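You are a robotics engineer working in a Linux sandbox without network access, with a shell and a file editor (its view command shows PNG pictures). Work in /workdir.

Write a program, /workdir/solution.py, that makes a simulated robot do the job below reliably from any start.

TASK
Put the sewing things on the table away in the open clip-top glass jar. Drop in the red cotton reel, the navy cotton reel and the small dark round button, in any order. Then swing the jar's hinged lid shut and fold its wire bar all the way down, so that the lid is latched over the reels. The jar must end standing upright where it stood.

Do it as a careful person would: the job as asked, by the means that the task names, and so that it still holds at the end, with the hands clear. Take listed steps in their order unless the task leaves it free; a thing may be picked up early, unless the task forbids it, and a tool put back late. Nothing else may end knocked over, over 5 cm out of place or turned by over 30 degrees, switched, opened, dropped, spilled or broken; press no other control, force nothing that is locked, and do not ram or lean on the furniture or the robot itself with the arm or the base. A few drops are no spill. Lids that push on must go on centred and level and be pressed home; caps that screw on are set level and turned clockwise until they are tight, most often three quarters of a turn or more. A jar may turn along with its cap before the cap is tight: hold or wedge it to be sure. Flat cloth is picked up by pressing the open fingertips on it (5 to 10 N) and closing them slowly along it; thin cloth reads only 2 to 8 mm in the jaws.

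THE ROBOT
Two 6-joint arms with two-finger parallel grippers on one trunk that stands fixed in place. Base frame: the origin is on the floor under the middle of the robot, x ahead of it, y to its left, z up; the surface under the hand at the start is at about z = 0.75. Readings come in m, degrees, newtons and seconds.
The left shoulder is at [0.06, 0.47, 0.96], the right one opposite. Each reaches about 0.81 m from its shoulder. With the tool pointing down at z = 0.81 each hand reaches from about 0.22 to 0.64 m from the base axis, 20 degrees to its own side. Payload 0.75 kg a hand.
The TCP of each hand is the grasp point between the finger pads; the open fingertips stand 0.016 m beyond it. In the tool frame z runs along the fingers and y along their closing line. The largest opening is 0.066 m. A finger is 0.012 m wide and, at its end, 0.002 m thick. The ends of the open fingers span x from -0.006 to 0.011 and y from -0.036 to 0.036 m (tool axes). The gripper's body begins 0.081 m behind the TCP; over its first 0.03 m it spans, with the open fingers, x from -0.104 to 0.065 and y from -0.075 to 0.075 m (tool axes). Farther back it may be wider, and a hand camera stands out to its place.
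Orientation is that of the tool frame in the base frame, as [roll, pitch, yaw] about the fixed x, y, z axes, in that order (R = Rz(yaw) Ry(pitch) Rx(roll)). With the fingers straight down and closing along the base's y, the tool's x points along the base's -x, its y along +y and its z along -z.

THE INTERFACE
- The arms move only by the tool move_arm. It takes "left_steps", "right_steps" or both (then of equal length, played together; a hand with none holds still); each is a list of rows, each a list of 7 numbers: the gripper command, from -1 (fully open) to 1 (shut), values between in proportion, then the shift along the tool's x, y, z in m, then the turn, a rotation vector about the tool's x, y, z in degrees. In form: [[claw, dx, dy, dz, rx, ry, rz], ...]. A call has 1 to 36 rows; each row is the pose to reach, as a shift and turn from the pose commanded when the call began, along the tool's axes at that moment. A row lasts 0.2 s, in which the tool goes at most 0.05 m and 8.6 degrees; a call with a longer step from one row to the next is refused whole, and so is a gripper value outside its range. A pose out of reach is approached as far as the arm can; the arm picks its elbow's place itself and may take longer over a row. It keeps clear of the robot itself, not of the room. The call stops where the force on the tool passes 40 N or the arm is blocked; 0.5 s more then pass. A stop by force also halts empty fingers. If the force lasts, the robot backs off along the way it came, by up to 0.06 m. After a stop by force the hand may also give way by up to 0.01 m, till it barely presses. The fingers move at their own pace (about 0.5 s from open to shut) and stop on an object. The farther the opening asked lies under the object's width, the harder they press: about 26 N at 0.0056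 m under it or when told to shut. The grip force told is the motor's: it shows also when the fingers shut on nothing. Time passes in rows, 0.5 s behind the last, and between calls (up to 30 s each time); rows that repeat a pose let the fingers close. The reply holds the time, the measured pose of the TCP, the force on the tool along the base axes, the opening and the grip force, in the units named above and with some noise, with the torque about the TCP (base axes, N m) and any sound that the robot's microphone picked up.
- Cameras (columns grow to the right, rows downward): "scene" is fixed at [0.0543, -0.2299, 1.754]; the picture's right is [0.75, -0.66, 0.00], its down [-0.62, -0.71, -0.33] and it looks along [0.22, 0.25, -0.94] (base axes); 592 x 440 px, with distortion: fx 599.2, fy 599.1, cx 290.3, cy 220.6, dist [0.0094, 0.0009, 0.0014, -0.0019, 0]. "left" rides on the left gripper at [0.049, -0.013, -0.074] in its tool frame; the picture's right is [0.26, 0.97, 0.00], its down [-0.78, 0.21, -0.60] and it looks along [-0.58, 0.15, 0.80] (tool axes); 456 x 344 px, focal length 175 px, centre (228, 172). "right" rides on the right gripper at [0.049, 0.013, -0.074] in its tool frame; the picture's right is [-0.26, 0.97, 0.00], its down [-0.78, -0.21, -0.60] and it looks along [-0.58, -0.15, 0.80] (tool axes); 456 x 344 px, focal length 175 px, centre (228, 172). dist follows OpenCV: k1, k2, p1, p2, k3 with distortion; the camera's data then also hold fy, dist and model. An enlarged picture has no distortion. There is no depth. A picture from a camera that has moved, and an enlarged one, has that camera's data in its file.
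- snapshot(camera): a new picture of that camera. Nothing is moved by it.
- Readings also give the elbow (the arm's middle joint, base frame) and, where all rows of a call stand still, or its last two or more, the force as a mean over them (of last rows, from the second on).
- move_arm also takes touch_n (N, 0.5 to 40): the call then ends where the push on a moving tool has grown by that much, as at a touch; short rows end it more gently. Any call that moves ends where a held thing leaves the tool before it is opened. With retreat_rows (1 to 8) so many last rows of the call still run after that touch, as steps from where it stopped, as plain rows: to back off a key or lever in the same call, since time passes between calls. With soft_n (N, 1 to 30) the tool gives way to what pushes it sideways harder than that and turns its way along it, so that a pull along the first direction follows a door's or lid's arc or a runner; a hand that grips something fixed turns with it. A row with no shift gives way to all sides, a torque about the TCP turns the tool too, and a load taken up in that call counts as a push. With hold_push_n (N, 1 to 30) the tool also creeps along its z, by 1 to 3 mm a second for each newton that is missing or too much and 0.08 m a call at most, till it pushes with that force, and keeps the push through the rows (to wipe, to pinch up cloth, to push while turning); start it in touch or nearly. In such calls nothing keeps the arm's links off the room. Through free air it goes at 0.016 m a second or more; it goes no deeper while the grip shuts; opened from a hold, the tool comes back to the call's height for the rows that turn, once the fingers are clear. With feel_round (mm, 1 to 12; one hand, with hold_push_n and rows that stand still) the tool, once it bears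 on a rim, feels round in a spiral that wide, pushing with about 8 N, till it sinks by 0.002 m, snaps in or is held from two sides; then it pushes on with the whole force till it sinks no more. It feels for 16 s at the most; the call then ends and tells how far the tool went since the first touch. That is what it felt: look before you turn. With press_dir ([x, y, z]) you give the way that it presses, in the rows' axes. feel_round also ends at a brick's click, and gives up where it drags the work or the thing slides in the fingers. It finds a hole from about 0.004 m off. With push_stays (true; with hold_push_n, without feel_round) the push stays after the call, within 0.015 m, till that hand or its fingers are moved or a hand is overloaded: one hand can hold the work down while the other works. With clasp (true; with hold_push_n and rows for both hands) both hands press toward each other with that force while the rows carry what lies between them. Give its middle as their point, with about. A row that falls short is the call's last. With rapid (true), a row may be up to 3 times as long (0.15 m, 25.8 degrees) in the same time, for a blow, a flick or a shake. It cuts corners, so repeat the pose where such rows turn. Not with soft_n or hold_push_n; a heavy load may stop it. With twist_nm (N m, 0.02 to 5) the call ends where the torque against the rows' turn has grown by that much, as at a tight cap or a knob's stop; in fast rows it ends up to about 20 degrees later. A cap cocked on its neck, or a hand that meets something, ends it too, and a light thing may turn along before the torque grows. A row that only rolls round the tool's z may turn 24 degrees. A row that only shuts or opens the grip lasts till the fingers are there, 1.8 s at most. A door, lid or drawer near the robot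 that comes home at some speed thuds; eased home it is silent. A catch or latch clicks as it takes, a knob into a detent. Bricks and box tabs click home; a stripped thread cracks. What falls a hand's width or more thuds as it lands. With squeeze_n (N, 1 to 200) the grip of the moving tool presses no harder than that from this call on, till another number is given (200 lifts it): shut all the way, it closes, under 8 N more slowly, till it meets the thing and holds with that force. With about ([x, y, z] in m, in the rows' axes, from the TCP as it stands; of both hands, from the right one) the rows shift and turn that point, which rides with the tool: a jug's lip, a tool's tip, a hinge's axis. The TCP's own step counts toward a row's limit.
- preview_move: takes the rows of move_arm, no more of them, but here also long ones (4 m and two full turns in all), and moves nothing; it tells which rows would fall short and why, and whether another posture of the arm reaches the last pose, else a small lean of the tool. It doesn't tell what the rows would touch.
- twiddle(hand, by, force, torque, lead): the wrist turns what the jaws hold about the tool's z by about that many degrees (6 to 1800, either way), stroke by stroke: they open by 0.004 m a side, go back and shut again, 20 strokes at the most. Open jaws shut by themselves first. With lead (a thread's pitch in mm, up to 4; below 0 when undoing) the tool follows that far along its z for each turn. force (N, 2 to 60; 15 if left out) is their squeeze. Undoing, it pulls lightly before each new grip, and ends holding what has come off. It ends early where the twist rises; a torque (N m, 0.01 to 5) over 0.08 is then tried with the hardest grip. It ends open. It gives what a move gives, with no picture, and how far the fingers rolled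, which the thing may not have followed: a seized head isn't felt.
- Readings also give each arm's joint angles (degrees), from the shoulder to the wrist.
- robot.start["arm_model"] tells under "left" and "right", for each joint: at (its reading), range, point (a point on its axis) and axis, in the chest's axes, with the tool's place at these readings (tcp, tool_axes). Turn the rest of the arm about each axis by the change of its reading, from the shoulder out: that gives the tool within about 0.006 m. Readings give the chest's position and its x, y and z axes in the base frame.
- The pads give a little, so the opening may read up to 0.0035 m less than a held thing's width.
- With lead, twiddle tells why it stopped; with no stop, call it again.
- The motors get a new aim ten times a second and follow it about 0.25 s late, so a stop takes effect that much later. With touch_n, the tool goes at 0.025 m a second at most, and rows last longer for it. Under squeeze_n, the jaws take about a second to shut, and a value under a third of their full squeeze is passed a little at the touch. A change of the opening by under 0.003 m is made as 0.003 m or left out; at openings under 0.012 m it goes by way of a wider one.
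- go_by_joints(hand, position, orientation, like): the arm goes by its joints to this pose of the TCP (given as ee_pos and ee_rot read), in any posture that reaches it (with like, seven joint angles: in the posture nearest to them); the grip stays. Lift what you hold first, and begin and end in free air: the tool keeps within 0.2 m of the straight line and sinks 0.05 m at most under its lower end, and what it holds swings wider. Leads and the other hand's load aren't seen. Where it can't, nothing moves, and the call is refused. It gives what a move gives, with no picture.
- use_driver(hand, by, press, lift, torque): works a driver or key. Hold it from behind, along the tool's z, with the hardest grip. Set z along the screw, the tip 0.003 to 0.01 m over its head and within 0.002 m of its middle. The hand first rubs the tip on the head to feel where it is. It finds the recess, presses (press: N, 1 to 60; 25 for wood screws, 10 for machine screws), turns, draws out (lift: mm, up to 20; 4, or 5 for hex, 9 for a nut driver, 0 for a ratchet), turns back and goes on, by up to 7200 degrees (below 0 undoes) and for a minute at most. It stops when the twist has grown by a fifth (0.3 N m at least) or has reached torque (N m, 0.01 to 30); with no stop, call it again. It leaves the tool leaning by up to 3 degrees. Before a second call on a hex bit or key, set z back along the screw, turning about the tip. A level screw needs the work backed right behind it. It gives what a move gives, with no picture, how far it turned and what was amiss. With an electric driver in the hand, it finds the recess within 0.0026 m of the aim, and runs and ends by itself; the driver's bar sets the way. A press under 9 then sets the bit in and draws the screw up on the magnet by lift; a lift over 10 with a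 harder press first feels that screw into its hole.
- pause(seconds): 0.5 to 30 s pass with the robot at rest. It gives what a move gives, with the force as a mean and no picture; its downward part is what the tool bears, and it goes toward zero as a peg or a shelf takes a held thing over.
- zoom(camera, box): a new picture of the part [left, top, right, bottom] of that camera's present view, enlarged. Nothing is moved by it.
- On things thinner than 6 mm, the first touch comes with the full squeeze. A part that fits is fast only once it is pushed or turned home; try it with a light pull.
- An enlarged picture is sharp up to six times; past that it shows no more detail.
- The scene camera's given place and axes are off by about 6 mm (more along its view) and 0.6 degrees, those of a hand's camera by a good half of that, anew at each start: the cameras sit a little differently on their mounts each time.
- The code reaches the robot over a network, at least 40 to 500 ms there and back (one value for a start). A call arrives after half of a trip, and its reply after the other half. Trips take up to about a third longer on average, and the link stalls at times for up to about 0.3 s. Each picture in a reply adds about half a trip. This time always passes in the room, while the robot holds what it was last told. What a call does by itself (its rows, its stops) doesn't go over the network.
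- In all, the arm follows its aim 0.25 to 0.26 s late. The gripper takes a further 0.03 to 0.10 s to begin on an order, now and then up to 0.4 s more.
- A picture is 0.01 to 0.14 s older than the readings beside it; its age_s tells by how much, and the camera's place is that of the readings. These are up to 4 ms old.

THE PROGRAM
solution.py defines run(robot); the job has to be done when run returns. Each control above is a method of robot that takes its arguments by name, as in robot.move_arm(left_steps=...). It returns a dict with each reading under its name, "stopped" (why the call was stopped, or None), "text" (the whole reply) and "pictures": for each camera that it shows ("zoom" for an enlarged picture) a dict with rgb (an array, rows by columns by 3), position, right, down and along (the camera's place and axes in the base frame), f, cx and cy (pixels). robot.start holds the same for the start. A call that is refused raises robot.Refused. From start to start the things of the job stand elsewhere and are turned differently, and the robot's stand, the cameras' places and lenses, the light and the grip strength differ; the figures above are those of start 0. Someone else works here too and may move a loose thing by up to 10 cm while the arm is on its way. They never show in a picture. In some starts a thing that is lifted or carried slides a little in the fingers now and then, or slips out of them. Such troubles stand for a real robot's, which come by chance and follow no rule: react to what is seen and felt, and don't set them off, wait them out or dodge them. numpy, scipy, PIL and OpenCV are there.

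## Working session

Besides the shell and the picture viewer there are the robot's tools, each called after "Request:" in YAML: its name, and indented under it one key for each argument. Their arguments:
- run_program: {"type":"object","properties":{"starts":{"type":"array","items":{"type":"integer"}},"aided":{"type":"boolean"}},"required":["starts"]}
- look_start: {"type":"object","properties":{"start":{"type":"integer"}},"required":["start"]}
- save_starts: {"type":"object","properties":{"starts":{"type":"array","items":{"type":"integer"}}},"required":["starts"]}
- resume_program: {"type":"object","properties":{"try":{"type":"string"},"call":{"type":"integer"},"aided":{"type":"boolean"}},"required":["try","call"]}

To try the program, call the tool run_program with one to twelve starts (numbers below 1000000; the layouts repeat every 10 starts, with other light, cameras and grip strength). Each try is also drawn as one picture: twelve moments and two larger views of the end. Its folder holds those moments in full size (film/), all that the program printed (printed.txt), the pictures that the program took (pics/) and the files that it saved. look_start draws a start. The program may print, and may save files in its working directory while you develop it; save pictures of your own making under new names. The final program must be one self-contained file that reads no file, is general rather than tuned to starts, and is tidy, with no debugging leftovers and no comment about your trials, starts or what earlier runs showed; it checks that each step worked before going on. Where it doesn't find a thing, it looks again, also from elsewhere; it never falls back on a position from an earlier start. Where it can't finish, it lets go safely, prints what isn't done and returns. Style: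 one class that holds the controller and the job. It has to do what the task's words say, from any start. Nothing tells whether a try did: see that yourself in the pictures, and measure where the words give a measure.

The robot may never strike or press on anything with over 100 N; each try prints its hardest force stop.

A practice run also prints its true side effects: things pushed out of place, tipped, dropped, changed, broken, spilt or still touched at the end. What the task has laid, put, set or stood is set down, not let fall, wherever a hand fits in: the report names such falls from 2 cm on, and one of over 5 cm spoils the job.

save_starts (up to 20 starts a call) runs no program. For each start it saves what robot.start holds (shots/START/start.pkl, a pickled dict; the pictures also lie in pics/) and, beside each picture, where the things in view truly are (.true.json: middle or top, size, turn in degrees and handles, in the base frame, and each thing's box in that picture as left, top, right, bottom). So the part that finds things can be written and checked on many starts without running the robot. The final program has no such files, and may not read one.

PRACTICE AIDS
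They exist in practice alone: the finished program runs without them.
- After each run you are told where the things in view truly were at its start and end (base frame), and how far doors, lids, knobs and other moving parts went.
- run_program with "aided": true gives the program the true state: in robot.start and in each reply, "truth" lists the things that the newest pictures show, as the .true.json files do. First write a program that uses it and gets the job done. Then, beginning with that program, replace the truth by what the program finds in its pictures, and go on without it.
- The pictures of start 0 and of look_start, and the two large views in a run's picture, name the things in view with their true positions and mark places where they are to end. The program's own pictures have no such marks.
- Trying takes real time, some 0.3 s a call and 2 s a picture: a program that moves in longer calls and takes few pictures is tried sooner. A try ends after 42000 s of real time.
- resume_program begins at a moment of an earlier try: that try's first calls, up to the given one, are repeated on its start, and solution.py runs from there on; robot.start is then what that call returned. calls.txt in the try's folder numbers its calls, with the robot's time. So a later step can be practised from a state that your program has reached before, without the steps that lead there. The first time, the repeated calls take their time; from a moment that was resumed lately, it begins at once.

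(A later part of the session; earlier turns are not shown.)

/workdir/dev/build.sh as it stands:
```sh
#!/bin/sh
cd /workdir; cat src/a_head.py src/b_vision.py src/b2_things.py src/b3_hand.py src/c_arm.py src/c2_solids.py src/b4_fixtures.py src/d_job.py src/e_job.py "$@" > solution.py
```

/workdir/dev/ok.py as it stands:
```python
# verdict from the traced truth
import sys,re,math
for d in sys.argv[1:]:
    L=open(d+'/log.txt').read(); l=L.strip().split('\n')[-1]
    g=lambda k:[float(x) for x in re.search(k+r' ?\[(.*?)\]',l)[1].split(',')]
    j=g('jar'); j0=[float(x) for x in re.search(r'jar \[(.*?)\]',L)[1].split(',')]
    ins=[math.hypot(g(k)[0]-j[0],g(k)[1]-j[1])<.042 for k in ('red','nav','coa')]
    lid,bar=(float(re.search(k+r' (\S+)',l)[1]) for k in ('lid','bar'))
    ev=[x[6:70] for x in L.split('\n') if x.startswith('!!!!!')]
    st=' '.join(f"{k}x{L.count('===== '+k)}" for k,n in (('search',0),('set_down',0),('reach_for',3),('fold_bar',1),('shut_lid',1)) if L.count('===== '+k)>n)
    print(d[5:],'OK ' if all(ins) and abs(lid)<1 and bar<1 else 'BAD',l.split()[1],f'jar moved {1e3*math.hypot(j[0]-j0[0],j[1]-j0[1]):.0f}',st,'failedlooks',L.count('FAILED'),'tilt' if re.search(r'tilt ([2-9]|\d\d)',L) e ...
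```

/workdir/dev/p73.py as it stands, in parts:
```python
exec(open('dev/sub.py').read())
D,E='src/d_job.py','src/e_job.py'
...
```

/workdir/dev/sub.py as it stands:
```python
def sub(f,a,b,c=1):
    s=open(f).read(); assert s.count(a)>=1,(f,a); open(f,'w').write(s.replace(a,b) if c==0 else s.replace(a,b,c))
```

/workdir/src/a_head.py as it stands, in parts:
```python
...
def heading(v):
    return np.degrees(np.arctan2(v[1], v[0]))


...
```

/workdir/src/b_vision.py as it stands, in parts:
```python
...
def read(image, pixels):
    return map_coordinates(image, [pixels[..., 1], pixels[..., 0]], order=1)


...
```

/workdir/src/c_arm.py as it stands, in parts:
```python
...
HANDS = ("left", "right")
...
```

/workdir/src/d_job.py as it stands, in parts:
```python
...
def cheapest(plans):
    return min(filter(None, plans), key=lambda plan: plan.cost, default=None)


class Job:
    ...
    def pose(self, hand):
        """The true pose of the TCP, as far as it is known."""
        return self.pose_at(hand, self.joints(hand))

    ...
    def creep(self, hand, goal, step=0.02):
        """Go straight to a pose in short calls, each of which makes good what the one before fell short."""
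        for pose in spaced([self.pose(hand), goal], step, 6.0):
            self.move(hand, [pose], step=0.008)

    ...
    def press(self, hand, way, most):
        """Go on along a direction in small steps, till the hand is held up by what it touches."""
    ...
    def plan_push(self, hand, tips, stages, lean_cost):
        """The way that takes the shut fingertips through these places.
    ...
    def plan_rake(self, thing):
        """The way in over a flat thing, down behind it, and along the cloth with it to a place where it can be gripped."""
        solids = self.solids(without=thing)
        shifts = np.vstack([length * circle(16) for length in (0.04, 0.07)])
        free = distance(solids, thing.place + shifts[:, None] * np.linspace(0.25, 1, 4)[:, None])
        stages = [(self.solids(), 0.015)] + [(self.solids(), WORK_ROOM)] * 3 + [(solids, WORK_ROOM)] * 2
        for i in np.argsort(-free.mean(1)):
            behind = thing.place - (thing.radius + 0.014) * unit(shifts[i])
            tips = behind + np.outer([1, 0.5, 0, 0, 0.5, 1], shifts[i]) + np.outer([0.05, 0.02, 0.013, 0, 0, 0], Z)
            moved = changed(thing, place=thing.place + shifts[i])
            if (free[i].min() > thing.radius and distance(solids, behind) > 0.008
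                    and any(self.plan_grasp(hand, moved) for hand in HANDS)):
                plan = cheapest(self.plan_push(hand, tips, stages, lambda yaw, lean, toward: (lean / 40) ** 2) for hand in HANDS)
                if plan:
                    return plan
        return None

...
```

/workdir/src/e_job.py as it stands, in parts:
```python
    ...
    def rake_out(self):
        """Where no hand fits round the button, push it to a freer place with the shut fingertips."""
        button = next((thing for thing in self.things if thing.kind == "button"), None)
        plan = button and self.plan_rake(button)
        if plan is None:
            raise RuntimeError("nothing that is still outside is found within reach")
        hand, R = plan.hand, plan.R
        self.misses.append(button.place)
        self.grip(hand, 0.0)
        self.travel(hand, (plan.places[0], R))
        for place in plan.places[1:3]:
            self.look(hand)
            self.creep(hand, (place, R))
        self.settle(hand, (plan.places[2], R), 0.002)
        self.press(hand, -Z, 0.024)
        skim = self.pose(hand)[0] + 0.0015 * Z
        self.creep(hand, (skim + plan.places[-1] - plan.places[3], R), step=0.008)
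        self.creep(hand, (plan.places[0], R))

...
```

```bash
cd /workdir && cat > dev/p74.py <<'EOF'
exec(open('dev/sub.py').read())
D,E='src/d_job.py','src/e_job.py'
sub(D,'''                plan = cheapest(self.plan_push(hand, tips, stages, lambda yaw, lean, toward: (lean / 40) ** 2) for hand in HANDS)
''','''                along = np.radians(heading(shifts[i]) - self.jar[3])
                plan = cheapest(self.plan_push(hand, tips, stages, lambda yaw, lean, toward: (
                    (lean / 40) ** 2 + lean * np.maximum(np.cos(toward - along), 0) / 15)) for hand in HANDS)
''')
sub(E,'''        self.press(hand, -Z, 0.024)
        skim = self.pose(hand)[0] + 0.0015 * Z
        self.creep(hand, (skim + plan.places[-1] - plan.places[3], R), step=0.008)
''','''        self.creep(hand, (plan.places[3] + 0.004 * Z, R))
        self.press(hand, -Z, 0.014)
        self.creep(hand, (self.pose(hand)[0] + 0.002 * Z, R))
        self.creep(hand, (self.pose(hand)[0] + plan.places[-1] - plan.places[3], R), step=0.008)
''')
EOF
python dev/p74.py; dev/build.sh dev/trace.py dev/e10.py; grep -h -B1 "pressed: tip z 0.7" runs/02[0-3]*/log.txt | grep pressed | awk '{print $4}' | sort | tr '\n' ' '; echo; grep -h "pressed: tip z 0.9" runs/02[0-4]*/log.txt | awk '{print $4}' | sort | tr '\n' ' '
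```

```text
0.7504 0.7512 0.7516 0.7518 0.7519 0.752 0.752 0.752 0.7522 0.7522 0.7522 0.7524 0.7527 0.7527 0.7527 0.7528 0.7532 0.7533 0.7533 0.7534 0.7537 0.7542 0.7544 0.7544 0.7547 0.7547 0.7555 0.7563 0.7594 0.7605 
0.9045 0.9048 0.9053 0.9058 0.9063 0.907 0.9076 0.9077 0.9078 0.9078 0.9078 0.9081 0.9084 0.9088 0.909 0.9091 0.9096 0.9096 0.9096 0.9098 0.91 0.9103 0.9105 
```

Request:
run_program:
  starts: [94,93]
  aided: true

```text
start 94: the program ran to its end; ended at 460 s after 292 calls; force stops 0; side effects: none; picture: runs/028_start94/film.png
truly, at the start (base frame, m): red cotton reel middle [0.213, 0.151, 0.767], turned 43.0 degrees; empty preserving jar middle [0.374, -0.011, 0.82], turned 54.0 degrees; navy cotton reel middle [0.409, -0.224, 0.767], turned 48.0 degrees; coat button middle [0.242, 0.067, 0.752], turned 150.0 degrees; empty preserving jar lid middle [0.31, 0.035, 0.932], turned to 115.0 degrees (shut 0.0, open 115.0); empty preserving jar clip middle [0.431, -0.052, 0.888], turned to 110.0 degrees (shut 0.0, open 110.0); coffee mill crank middle [0.6, 0.157, 0.944], turned to -0.0 degrees (shut 0.0, open 360.0); sponge middle [0.43, 0.3, 0.766]
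truly, at the end (base frame, m): red cotton reel middle [0.351, -0.02, 0.769], turned 127.0 degrees; empty preserving jar middle [0.374, -0.011, 0.82], turned 54.0 degrees; navy cotton reel middle [0.388, 0.007, 0.776], turned 46.0 degrees; coat button middle [0.37, -0.039, 0.757], turned 37.0 degrees; empty preserving jar lid middle [0.374, -0.011, 0.899], turned to -0.0 degrees (shut 0.0, open 115.0); empty preserving jar clip middle [0.418, -0.043, 0.858], turned to -0.0 degrees (shut 0.0, open 110.0); sponge middle [0.43, 0.3, 0.766]; coffee mill crank middle [0.6, 0.157, 0.944], turned to -0.0 degrees (shut 0.0, open 360.0)
truly, parts that move: empty preserving jar lid turns from 0 (shut) to 115 (open) degrees: 115 at the start, -0 to 115 on the way, -0 at the end; empty preserving jar clip turns from 0 (shut) to 110 (open) degrees: 110 at the start, -0 to 110 on the way, -0 at the end; coffee mill crank turns from 0 (shut) to 360 (open) degrees: -0 at the start, -0 to -0 on the way, -0 at the end; nutcracker lever turns from 0 (shut) to 85 (open) degrees: 85 at the start, 85 to 85 on the way, 85 at the end
Setback: the button isn't where it was seen.

start 93: the program ran to its end; ended at 499 s after 271 calls; force stops 0; side effects: none; picture: runs/028_start93/film.png
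truly, at the start (base frame, m): red cotton reel middle [0.488, 0.147, 0.767], turned -35.0 degrees; empty preserving jar middle [0.41, -0.008, 0.82], turned 76.0 degrees; navy cotton reel middle [0.586, -0.204, 0.767], turned -148.0 degrees; coat button middle [0.272, -0.028, 0.752], turned 87.0 degrees; empty preserving jar lid middle [0.334, 0.011, 0.932], turned to 115.0 degrees (shut 0.0, open 115.0); empty preserving jar clip middle [0.479, -0.025, 0.888], turned to 110.0 degrees (shut 0.0, open 110.0)
truly, at the end (base frame, m): red cotton reel middle [0.391, -0.02, 0.769], turned 106.0 degrees; empty preserving jar middle [0.41, -0.009, 0.82], turned 77.0 degrees; empty preserving jar lid middle [0.41, -0.009, 0.899], turned to -0.0 degrees (shut 0.0, open 115.0); empty preserving jar clip middle [0.462, -0.021, 0.858], turned to 0.2 degrees (shut 0.0, open 110.0); sponge middle [0.53, 0.3, 0.766]
truly, parts that move: empty preserving jar lid turns from 0 (shut) to 115 (open) degrees: 115 at the start, -0 to 115 on the way, -0 at the end; empty preserving jar clip turns from 0 (shut) to 110 (open) degrees: 110 at the start, 0.2 to 110 on the way, 0.2 at the end; coffee mill crank turns from 0 (shut) to 360 (open) degrees: -0 at the start, -0 to -0 on the way, -0 at the end
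```

```bash
cd /workdir && python dev/ok.py runs/028*; for s in 94 93; do grep  "TIGHT\|!!!!!\|STOPPED\|===== rak\|== search\|pressed\|SEEN.*button', a" runs/028_start$s/log.txt | sed "s/('reel'[^)]*)[^)]*)//g" | cut -c1-110; echo; done
```

```text
028_start93 OK  271 jar moved 1  failedlooks 0  []
028_start94 OK  292 jar moved 0 reach_forx4 failedlooks 0  ["reach_for the button isn't where it was seen"]
SEEN [, ('button', array([0.2427, 0.0689]), 0.65), ] 8 ['reel', 'reel', 'button'] 
TIGHT [0.2427 0.0689 0.7525] [0.2205 0.0151 0.7525] left [lean 40 to -126 yaw 74]
===== rake_out #34
   pressed: tip z 0.7546
SEEN [, ('button', array([0.2298, 0.057 ]), 0.71), ] 8 ['reel', 'reel', 'button'] 
SEEN [('button', array([0.2298, 0.057 ]), 0.71), ] 8 ['reel', 'reel', 'button'] 
SEEN [('button', array([0.2298, 0.057 ]), 0.7)] 8 ['reel', 'button'] 
!!!!! reach_for the button isn't where it was seen
SEEN [('button', array([0.2298, 0.057 ]), 0.7)] 8 ['button'] 
   pressed: tip z 0.7558
   pressed: tip z 0.9053

SEEN [('button', array([ 0.2734, -0.0323]), 0.73), , ] 9 ['reel', 'reel', 'button'] 
TIGHT [ 0.2734 -0.0323  0.7525] [ 0.3192 -0.0042  0.7525] right [lean 48 to 106 yaw 5]
===== rake_out #34
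   pressed: tip z 0.7526
SEEN [('button', array([ 0.2883, -0.0075]), 0.74), , ] 9 ['reel', 'reel', 'button'] 
SEEN [('button', array([ 0.2883, -0.0075]), 0.74), ] 9 ['reel', 'reel', 'button'] 
SEEN [('button', array([ 0.2883, -0.0075]), 0.73)] 9 ['reel', 'button'] 
   pressed: tip z 0.757
   pressed: tip z 0.9083
```

```bash
cd /workdir && dev/build.sh && python dev/lint.py && cp solution.py tmp/solution_v1.py && dev/build.sh dev/trace.py
```

```text
unused ['__init__']
undefined {'setback'}
unknown attrs set()
no doc: ['unit', 'heading', 'read', 'lab', 'disc_mean', 'closed', 'bar_outline', 'shoulder', 'angle_between', 'thing_solid', 'opening_for', 'cheapest', 'run', '__init__', 'joints', 'left_to_do']
1531
```

Request:
run_program:
  starts: [100,101,102,103,104,105,106,107,108,109]
  aided: true

```text
start 100: the program ran to its end; ended at 319 s after 227 calls; force stops 0; side effects: none; picture: runs/029_start100/film.png
truly, at the start (base frame, m): red cotton reel middle [0.404, 0.036, 0.767], turned 158.0 degrees; empty preserving jar middle [0.277, -0.022, 0.82], turned -139.0 degrees; navy cotton reel middle [0.412, -0.271, 0.767], turned -37.0 degrees; coat button middle [0.356, -0.221, 0.752], turned -113.0 degrees; empty preserving jar lid middle [0.328, -0.082, 0.932], turned to 115.0 degrees (shut 0.0, open 115.0); empty preserving jar clip middle [0.231, 0.032, 0.888], turned to 110.0 degrees (shut 0.0, open 110.0); coffee mill crank middle [0.6, 0.107, 0.944], turned to -0.0 degrees (shut 0.0, open 360.0); sponge middle [0.43, 0.25, 0.766]; hand coffee mill middle [0.6, 0.05, 0.833], turned 0.0 degrees; coffee mill drawer middle [0.6, 0.025, 0.792], turned 0.0 degrees
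truly, at the end (base frame, m): red cotton reel middle [0.294, -0.005, 0.769], turned 85.0 degrees; empty preserving jar middle [0.277, -0.022, 0.82], turned -139.0 degrees; navy cotton reel middle [0.255, -0.016, 0.769], turned -122.0 degrees; coat button middle [0.289, -0.03, 0.757], turned -171.0 degrees; empty preserving jar lid middle [0.277, -0.022, 0.899], turned to -0.0 degrees (shut 0.0, open 115.0); empty preserving jar clip middle [0.242, 0.019, 0.858], turned to -0.0 degrees (shut 0.0, open 110.0); sponge middle [0.43, 0.25, 0.766]
truly, parts that move: empty preserving jar lid turns from 0 (shut) to 115 (open) degrees: 115 at the start, -0 to 115 on the way, -0 at the end; empty preserving jar clip turns from 0 (shut) to 110 (open) degrees: 110 at the start, -0 to 110 on the way, -0 at the end; coffee mill crank turns from 0 (shut) to 360 (open) degrees: -0 at the start, -0 to -0 on the way, -0 at the end; nutcracker lever turns from 0 (shut) to 85 (open) degrees: 85 at the start, 85 to 85 on the way, 85 at the end

start 101: the program ran to its end; ended at 390 s after 243 calls; force stops 0; side effects: none; picture: runs/029_start101/film.png
truly, at the start (base frame, m): red cotton reel middle [0.451, 0.134, 0.767], turned 7.0 degrees; empty preserving jar middle [0.362, 0.001, 0.82], turned 36.0 degrees; navy cotton reel middle [0.441, -0.121, 0.767], turned -107.0 degrees; coat button middle [0.256, -0.166, 0.752], turned -126.0 degrees; empty preserving jar lid middle [0.316, 0.065, 0.932], turned to 115.0 degrees (shut 0.0, open 115.0); empty preserving jar clip middle [0.404, -0.056, 0.888], turned to 110.0 degrees (shut 0.0, open 110.0); coffee mill crank middle [0.65, 0.157, 0.944], turned to -0.0 degrees (shut 0.0, open 360.0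); sponge middle [0.48, 0.3, 0.766]
truly, at the end (base frame, m): red cotton reel middle [0.352, -0.019, 0.769], turned -28.0 degrees; empty preserving jar middle [0.362, 0.001, 0.82], turned 36.0 degrees; navy cotton reel middle [0.351, 0.02, 0.769], turned -16.0 degrees; empty preserving jar lid middle [0.362, 0.001, 0.899], turned to -0.0 degrees (shut 0.0, open 115.0); empty preserving jar clip middle [0.394, -0.042, 0.858], turned to 0.2 degrees (shut 0.0, open 110.0); sponge middle [0.48, 0.3, 0.766]
truly, parts that move: empty preserving jar lid turns from 0 (shut) to 115 (open) degrees: 115 at the start, -0 to 115 on the way, -0 at the end; empty preserving jar clip turns from 0 (shut) to 110 (open) degrees: 110 at the start, 0.2 to 110 on the way, 0.2 at the end; coffee mill crank turns from 0 (shut) to 360 (open) degrees: -0 at the start, -0 to -0 on the way, -0 at the end; nutcracker lever turns from 0 (shut) to 85 (open) degrees: 85 at the start, 85 to 85 on the way, 85 at the end
Setback: the reel isn't where it was seen.

start 102: the program ran to its end; ended at 382 s after 229 calls; force stops 0; side effects: none; picture: runs/029_start102/film.png
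truly, at the start (base frame, m): red cotton reel middle [0.375, 0.072, 0.767], turned 37.0 degrees; empty preserving jar middle [0.41, -0.04, 0.82], turned 126.0 degrees; navy cotton reel middle [0.233, -0.171, 0.767], turned 139.0 degrees; coat button middle [0.41, -0.166, 0.752], turned 159.0 degrees; empty preserving jar lid middle [0.346, -0.087, 0.932], turned to 115.0 degrees (shut 0.0, open 115.0); empty preserving jar clip middle [0.467, 0.002, 0.888], turned to 110.0 degrees (shut 0.0, open 110.0); coffee mill crank middle [0.6, 0.107, 0.944], turned to -0.0 degrees (shut 0.0, open 360.0); sponge middle [0.43, 0.25, 0.766]; hand coffee mill middle [0.6, 0.05, 0.833], turned 0.0 degrees; coffee mill drawer middle [0.6, 0.025, 0.792], turned 0.0 degrees
truly, at the end (base frame, m): empty preserving jar middle [0.41, -0.04, 0.82], turned 126.0 degrees; navy cotton reel middle [0.411, -0.017, 0.769], turned 0.0 degrees; empty preserving jar lid middle [0.41, -0.04, 0.899], turned to -0.0 degrees (shut 0.0, open 115.0); empty preserving jar clip middle [0.454, -0.008, 0.858], turned to -0.0 degrees (shut 0.0, open 110.0); sponge middle [0.43, 0.25, 0.766]
truly, parts that move: empty preserving jar lid turns from 0 (shut) to 115 (open) degrees: 115 at the start, -0 to 115 on the way, -0 at the end; empty preserving jar clip turns from 0 (shut) to 110 (open) degrees: 110 at the start, -0 to 110 on the way, -0 at the end; coffee mill crank turns from 0 (shut) to 360 (open) degrees: -0 at the start, -0 to -0 on the way, -0 at the end; nutcracker lever turns from 0 (shut) to 85 (open) degrees: 85 at the start, 85 to 85 on the way, 85 at the end

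start 103: the program ran to its end; ended at 409 s after 229 calls; force stops 0; side effects: none; picture: runs/029_start103/film.png
truly, at the start (base frame, m): red cotton reel middle [0.488, 0.147, 0.767], turned -35.0 degrees; empty preserving jar middle [0.41, -0.008, 0.82], turned 76.0 degrees; navy cotton reel middle [0.586, -0.204, 0.767], turned -148.0 degrees; coat button middle [0.272, -0.028, 0.752], turned 87.0 degrees; empty preserving jar lid middle [0.334, 0.011, 0.932], turned to 115.0 degrees (shut 0.0, open 115.0); empty preserving jar clip middle [0.479, -0.025, 0.888], turned to 110.0 degrees (shut 0.0, open 110.0); sponge middle [0.53, 0.3, 0.766]
truly, at the end (base frame, m): empty preserving jar middle [0.41, -0.008, 0.82], turned 76.0 degrees; empty preserving jar lid middle [0.41, -0.008, 0.899], turned to -0.0 degrees (shut 0.0, open 115.0); empty preserving jar clip middle [0.462, -0.021, 0.858], turned to 0.2 degrees (shut 0.0, open 110.0); sponge middle [0.53, 0.3, 0.766]
truly, parts that move: empty preserving jar lid turns from 0 (shut) to 115 (open) degrees: 115 at the start, -0 to 115 on the way, -0 at the end; empty preserving jar clip turns from 0 (shut) to 110 (open) degrees: 110 at the start, 0.2 to 110 on the way, 0.2 at the end; coffee mill crank turns from 0 (shut) to 360 (open) degrees: -0 at the start, -0 to -0 on the way, -0 at the end

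start 104: the program ran to its end; ended at 374 s after 238 calls; force stops 0; side effects: none; picture: runs/029_start104/film.png
truly, at the start (base frame, m): red cotton reel middle [0.213, 0.151, 0.767], turned 43.0 degrees; empty preserving jar middle [0.374, -0.011, 0.82], turned 54.0 degrees; navy cotton reel middle [0.409, -0.224, 0.767], turned 48.0 degrees; coat button middle [0.242, 0.067, 0.752], turned 150.0 degrees; empty preserving jar lid middle [0.31, 0.035, 0.932], turned to 115.0 degrees (shut 0.0, open 115.0); empty preserving jar clip middle [0.431, -0.052, 0.888], turned to 110.0 degrees (shut 0.0, open 110.0); coffee mill crank middle [0.6, 0.157, 0.944], turned to -0.0 degrees (shut 0.0, open 360.0); sponge middle [0.43, 0.3, 0.766]; hand coffee mill middle [0.6, 0.1, 0.833], turned 0.0 degrees; coffee mill drawer middle [0.6, 0.075, 0.792], turned 0.0 degrees
truly, at the end (base frame, m): red cotton reel middle [0.38, -0.032, 0.776], turned 155.0 degrees; empty preserving jar middle [0.374, -0.011, 0.82], turned 54.0 degrees; navy cotton reel middle [0.371, 0.001, 0.772], turned -99.0 degrees; coat button middle [0.353, -0.016, 0.759], turned 68.0 degrees; empty preserving jar lid middle [0.374, -0.011, 0.899], turned to -0.0 degrees (shut 0.0, open 115.0); empty preserving jar clip middle [0.417, -0.043, 0.858], turned to 0.2 degrees (shut 0.0, open 110.0); sponge middle [0.43, 0.3, 0.766]
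truly, parts that move: empty preserving jar lid turns from 0 (shut) to 115 (open) degrees: 115 at the start, -0 to 115 on the way, -0 at the end; empty preserving jar clip turns from 0 (shut) to 110 (open) degrees: 110 at the start, 0.2 to 110 on the way, 0.2 at the end; coffee mill crank turns from 0 (shut) to 360 (open) degrees: -0 at the start, -0 to -0 on the way, -0 at the end; nutcracker lever turns from 0 (shut) to 85 (open) degrees: 85 at the start, 85 to 85 on the way, 85 at the end

start 105: the program ran to its end; ended at 304 s after 230 calls; force stops 0; side effects: none; picture: runs/029_start105/film.png
truly, at the start (base frame, m): red cotton reel middle [0.295, 0.155, 0.767], turned -57.0 degrees; empty preserving jar middle [0.416, 0.146, 0.82], turned 7.0 degrees; navy cotton reel middle [0.295, -0.146, 0.767], turned -115.0 degrees; coat button middle [0.279, 0.046, 0.752], turned -102.0 degrees; empty preserving jar lid middle [0.406, 0.224, 0.932], turned to 115.0 degrees (shut 0.0, open 115.0); empty preserving jar clip middle [0.425, 0.076, 0.888], turned to 110.0 degrees (shut 0.0, open 110.0); coffee mill crank middle [0.6, 0.157, 0.944], turned to -0.0 degrees (shut 0.0, open 360.0); sponge middle [0.43, 0.3, 0.766]; hand coffee mill middle [0.6, 0.1, 0.833], turned 0.0 degrees
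truly, at the end (base frame, m): red cotton reel middle [0.425, 0.125, 0.774], turned -10.0 degrees; empty preserving jar middle [0.416, 0.146, 0.82], turned 6.0 degrees; navy cotton reel middle [0.392, 0.154, 0.769], turned 168.0 degrees; empty preserving jar lid middle [0.416, 0.146, 0.899], turned to -0.0 degrees (shut 0.0, open 115.0); empty preserving jar clip middle [0.423, 0.093, 0.858], turned to 0.2 degrees (shut 0.0, open 110.0); sponge middle [0.43, 0.3, 0.766]; coffee mill crank middle [0.6, 0.157, 0.944], turned to -0.0 degrees (shut 0.0, open 360.0)
truly, parts that move: empty preserving jar lid turns from 0 (shut) to 115 (open) degrees: 115 at the start, -0 to 115 on the way, -0 at the end; empty preserving jar clip turns from 0 (shut) to 110 (open) degrees: 110 at the start, 0.2 to 110 on the way, 0.2 at the end; coffee mill crank turns from 0 (shut) to 360 (open) degrees: -0 at the start, -0 to -0 on the way, -0 at the end; nutcracker lever turns from 0 (shut) to 85 (open) degrees: 85 at the start, 85 to 85 on the way, 85 at the end

start 106: the program ran to its end; ended at 325 s after 225 calls; force stops 0; side effects: none; picture: runs/029_start106/film.png
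truly, at the start (base frame, m): red cotton reel middle [0.308, 0.298, 0.767], turned 30.0 degrees; empty preserving jar middle [0.315, 0.174, 0.82], turned 144.0 degrees; navy cotton reel middle [0.314, -0.084, 0.767], turned -171.0 degrees; coat button middle [0.308, 0.051, 0.752], turned 39.0 degrees; empty preserving jar lid middle [0.269, 0.11, 0.932], turned to 115.0 degrees (shut 0.0, open 115.0); empty preserving jar clip middle [0.356, 0.231, 0.888], turned to 110.0 degrees (shut 0.0, open 110.0); coffee mill crank middle [0.6, 0.207, 0.944], turned to -0.0 degrees (shut 0.0, open 360.0); sponge middle [0.43, 0.35, 0.766]; coffee mill drawer middle [0.6, 0.125, 0.792], turned 0.0 degrees; hand coffee mill middle [0.6, 0.15, 0.833], turned 0.0 degrees
truly, at the end (base frame, m): red cotton reel middle [0.325, 0.182, 0.772], turned 2.0 degrees; empty preserving jar middle [0.315, 0.174, 0.82], turned 144.0 degrees; navy cotton reel middle [0.294, 0.167, 0.769], turned 119.0 degrees; empty preserving jar lid middle [0.315, 0.174, 0.899], turned to -0.0 degrees (shut 0.0, open 115.0); empty preserving jar clip middle [0.346, 0.217, 0.858], turned to 0.2 degrees (shut 0.0, open 110.0); sponge middle [0.43, 0.35, 0.766]; coffee mill crank middle [0.6, 0.207, 0.944], turned to -0.0 degrees (shut 0.0, open 360.0); walnut middle [0.578, 0.362, 0.769], turned -120.0 degrees
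truly, parts that move: empty preserving jar lid turns from 0 (shut) to 115 (open) degrees: 115 at the start, -0 to 115 on the way, -0 at the end; empty preserving jar clip turns from 0 (shut) to 110 (open) degrees: 110 at the start, 0.2 to 110 on the way, 0.2 at the end; coffee mill crank turns from 0 (shut) to 360 (open) degrees: -0 at the start, -0 to -0 on the way, -0 at the end; nutcracker lever turns from 0 (shut) to 85 (open) degrees: 85 at the start, 85 to 85 on the way, 85 at the end

start 107: the program ran to its end; ended at 381 s after 271 calls; force stops 0; side effects: none; picture: runs/029_start107/film.png
truly, at the start (base frame, m): red cotton reel middle [0.31, 0.339, 0.767], turned 39.0 degrees; empty preserving jar middle [0.415, 0.153, 0.82], turned -154.0 degrees; navy cotton reel middle [0.355, -0.216, 0.767], turned 8.0 degrees; coat button middle [0.275, 0.137, 0.752], turned 100.0 degrees; empty preserving jar lid middle [0.449, 0.082, 0.932], turned to 115.0 degrees (shut 0.0, open 115.0); empty preserving jar clip middle [0.384, 0.217, 0.888], turned to 110.0 degrees (shut 0.0, open 110.0); coffee mill crank middle [0.6, 0.207, 0.944], turned to -0.0 degrees (shut 0.0, open 360.0); sponge middle [0.43, 0.35, 0.766]; walnut middle [0.578, 0.362, 0.769], turned -120.0 degrees; walnut middle [0.6, 0.325, 0.769], turned 0.0 degrees
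truly, at the end (base frame, m): red cotton reel middle [0.412, 0.137, 0.775], turned -28.0 degrees; empty preserving jar middle [0.416, 0.152, 0.82], turned -155.0 degrees; navy cotton reel middle [0.406, 0.128, 0.807], turned -135.0 degrees; coat button middle [0.42, 0.158, 0.757], turned 45.0 degrees; empty preserving jar lid middle [0.416, 0.152, 0.899], turned to -0.0 degrees (shut 0.0, open 115.0); empty preserving jar clip middle [0.393, 0.201, 0.858], turned to 0.0 degrees (shut 0.0, open 110.0); sponge middle [0.43, 0.35, 0.766]; coffee mill crank middle [0.6, 0.207, 0.944], turned to -0.0 degrees (shut 0.0, open 360.0); walnut middle [0.578, 0.362, 0.769], turned -120.0 degrees
truly, parts that move: empty preserving jar lid turns from 0 (shut) to 115 (open) degrees: 115 at the start, -0 to 115 on the way, -0 at the end; empty preserving jar clip turns from 0 (shut) to 110 (open) degrees: 110 at the start, -0 to 110 on the way, 0 at the end; coffee mill crank turns from 0 (shut) to 360 (open) degrees: -0 at the start, -0 to -0 on the way, -0 at the end; nutcracker lever turns from 0 (shut) to 85 (open) degrees: 85 at the start, 85 to 85 on the way, 85 at the end

start 108: the program ran to its end; ended at 305 s after 226 calls; force stops 0; side effects: none; picture: runs/029_start108/film.png
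truly, at the start (base frame, m): red cotton reel middle [0.351, 0.202, 0.767], turned 69.0 degrees; empty preserving jar middle [0.322, 0.044, 0.82], turned -30.0 degrees; navy cotton reel middle [0.379, -0.145, 0.767], turned -4.0 degrees; coat button middle [0.443, -0.07, 0.752], turned 55.0 degrees; empty preserving jar lid middle [0.361, 0.113, 0.932], turned to 115.0 degrees (shut 0.0, open 115.0); empty preserving jar clip middle [0.287, -0.018, 0.888], turned to 110.0 degrees (shut 0.0, open 110.0); coffee mill crank middle [0.6, 0.157, 0.944], turned to -0.0 degrees (shut 0.0, open 360.0); sponge middle [0.43, 0.3, 0.766]; hand coffee mill middle [0.6, 0.1, 0.833], turned 0.0 degrees; coffee mill drawer middle [0.6, 0.075, 0.792], turned 0.0 degrees
truly, at the end (base frame, m): red cotton reel middle [0.31, 0.026, 0.771], turned -41.0 degrees; empty preserving jar middle [0.323, 0.044, 0.82], turned -29.0 degrees; navy cotton reel middle [0.332, 0.056, 0.775], turned -12.0 degrees; empty preserving jar lid middle [0.323, 0.044, 0.899], turned to -0.0 degrees (shut 0.0, open 115.0); empty preserving jar clip middle [0.296, -0.003, 0.858], turned to 0.2 degrees (shut 0.0, open 110.0); sponge middle [0.43, 0.3, 0.766]
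truly, parts that move: empty preserving jar lid turns from 0 (shut) to 115 (open) degrees: 115 at the start, -0 to 115 on the way, -0 at the end; empty preserving jar clip turns from 0 (shut) to 110 (open) degrees: 110 at the start, 0.2 to 110 on the way, 0.2 at the end; coffee mill crank turns from 0 (shut) to 360 (open) degrees: -0 at the start, -0 to -0 on the way, -0 at the end; nutcracker lever turns from 0 (shut) to 85 (open) degrees: 85 at the start, 85 to 85 on the way, 85 at the end

start 109: the program ran to its end; ended at 338 s after 233 calls; force stops 0; side effects: none; picture: runs/029_start109/film.png
truly, at the start (base frame, m): red cotton reel middle [0.328, 0.115, 0.767], turned -136.0 degrees; empty preserving jar middle [0.407, -0.004, 0.82], turned -81.0 degrees; navy cotton reel middle [0.503, -0.084, 0.767], turned -106.0 degrees; coat button middle [0.459, -0.153, 0.752], turned -11.0 degrees; empty preserving jar lid middle [0.485, 0.008, 0.932], turned to 115.0 degrees (shut 0.0, open 115.0); empty preserving jar clip middle [0.337, -0.015, 0.888], turned to 110.0 degrees (shut 0.0, open 110.0); coffee mill crank middle [0.65, 0.157, 0.944], turned to -0.0 degrees (shut 0.0, open 360.0); sponge middle [0.48, 0.3, 0.766]
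truly, at the end (base frame, m): red cotton reel middle [0.419, -0.018, 0.772], turned 104.0 degrees; empty preserving jar middle [0.408, -0.004, 0.82], turned -80.0 degrees; navy cotton reel middle [0.384, -0.007, 0.769], turned -167.0 degrees; coat button middle [0.413, 0.008, 0.757], turned -91.0 degrees; empty preserving jar lid middle [0.408, -0.004, 0.899], turned to -0.0 degrees (shut 0.0, open 115.0); empty preserving jar clip middle [0.354, -0.014, 0.858], turned to -0.0 degrees (shut 0.0, open 110.0); sponge middle [0.48, 0.3, 0.766]
truly, parts that move: empty preserving jar lid turns from 0 (shut) to 115 (open) degrees: 115 at the start, -0 to 115 on the way, -0 at the end; empty preserving jar clip turns from 0 (shut) to 110 (open) degrees: 110 at the start, -0 to 110 on the way, -0 at the end; coffee mill crank turns from 0 (shut) to 360 (open) degrees: -0 at the start, -0 to -0 on the way, -0 at the end; nutcracker lever turns from 0 (shut) to 85 (open) degrees: 85 at the start, 85 to 85 on the way, 85 at the end
```

```bash
cd /workdir && python dev/ok.py runs/029*
```

```text
029_start100 OK  227 jar moved 0  failedlooks 0  []
029_start101 OK  243 jar moved 0 searchx1 reach_forx4 failedlooks 0  ["reach_for the reel isn't where it was seen"]
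029_start102 OK  229 jar moved 0  failedlooks 0  []
029_start103 OK  229 jar moved 0  failedlooks 0  []
029_start104 OK  238 jar moved 0  failedlooks 0  []
029_start105 OK  230 jar moved 0  failedlooks 1  []
029_start106 OK  225 jar moved 0  failedlooks 0  []
029_start107 OK  271 jar moved 1 set_downx1 reach_forx4 failedlooks 0  []
029_start108 OK  226 jar moved 1  failedlooks 1  []
029_start109 OK  233 jar moved 1  failedlooks 0  []
```

```bash
cd /workdir; grep "=====\|pressed\|!!!" runs/029_start107/log.txt | tr '\n' ' ' | sed 's/=====//g' | cut -c1-900; echo; sed -n '/== set_down/,/== review/p' runs/029_start107/log.txt | grep "nav\|red\|coa\|grip\|press" | cut -c1-170
```

```text
 survey #0  review #28  reach_for #34 left button cost 3.1  pick #48 left button cost 3.1    pressed: tip z 0.7513  deliver #56 left  review #70  reach_for #76 left reel cost 3.1  pick #91 left reel cost 3.1  deliver #95 left  review #108  reach_for #114 right reel cost 30.1  pick #126 right reel cost 30.1  deliver #131 right  set_down #131 right  lower #141 right    pressed: tip z 0.7592  review #152  reach_for #160 left reel cost 3.2  pick #173 left reel cost 3.2  deliver #178 left  review #191  shut_lid #198    pressed: tip z 0.9087  review #224  fold_bar #236  review #261 

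#134 t191 mv r36 [0.2904 0.056  0.8544] err [-0.2  0.2  0. ] 0.4 F 29 gap 0.0228 nav[0.287,0.057,0.845]/1 
#135 LOOK right  change [ 2.7  3.1 -1.7] 0.4 errors [-2.  -0.   0.4  6.1 -1.7  0.9  0.8  1.7  2.8] matches [193, 314, 255] nav[0.286,0.057,0.845]/1
#136 t193 mv r1 [0.2921 0.0582 0.8366] err [0.3 1.6 1.6] 0.3 F 9 gap 0.0228 nav[0.287,0.057,0.831]/0 
#137 t194 mv r1 [0.2912 0.0571 0.8205] err [-0.5 -0.5  0. ] 0.2 F 7 gap 0.0228 nav[0.285,0.054,0.813]/0 
#138 t196 mv r1 [0.2904 0.056  0.8044] err [-1.3  0.2 -0.2] 0.3 F 8 gap 0.0228 nav[0.284,0.054,0.797]/0 
#139 LOOK right  change [0.5 0.3 0.2] 0.2 errors [-2.  -0.   0.3  5.9 -1.6  1.   0.7  2.1  2.7] matches [120, 336, 336] nav[0.284,0.054,0.796]/0
#140 t198 mv r1 [0.29   0.0563 0.7934] err [-0.1 -0.5 -0.1] 0.2 F 8 gap 0.0228 nav[0.284,0.053,0.786]/0 
#141 t199 mv r1 [0.2904 0.056  0.7824] err [-0.1 -0.1 -0.6] 0.1 F 18 gap 0.0228 nav[0.284,0.053,0.774]/0 
#142 t200 mv r1 [0.2903 0.0559 0.7799] err [0.8 1.3 1.4] 0.5 F 4 gap 0.0228 nav[0.285,0.055,0.774]/1 
#143 t201 mv r1 [0.2903 0.0559 0.7793] err [-0.7 -1.5 -1.3] 0.5 F 20 gap 0.0228 nav[0.284,0.052,0.771]/0 
#144 t202 mv r1 [0.2903 0.0559 0.7761] err [ 0.3  0.7 -0.8] 0.2 F 6 gap 0.0228 nav[0.285,0.054,0.768]/0 
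#146 t203 mv r1 [0.2903 0.0559 0.7731] err [0.1 0.7 1.5] 0.2 F 12 gap 0.0228 nav[0.285,0.054,0.767]/0 
   pressed: tip z 0.7592
#147 grip right 0.048 -> 0.0478 0.1  
```

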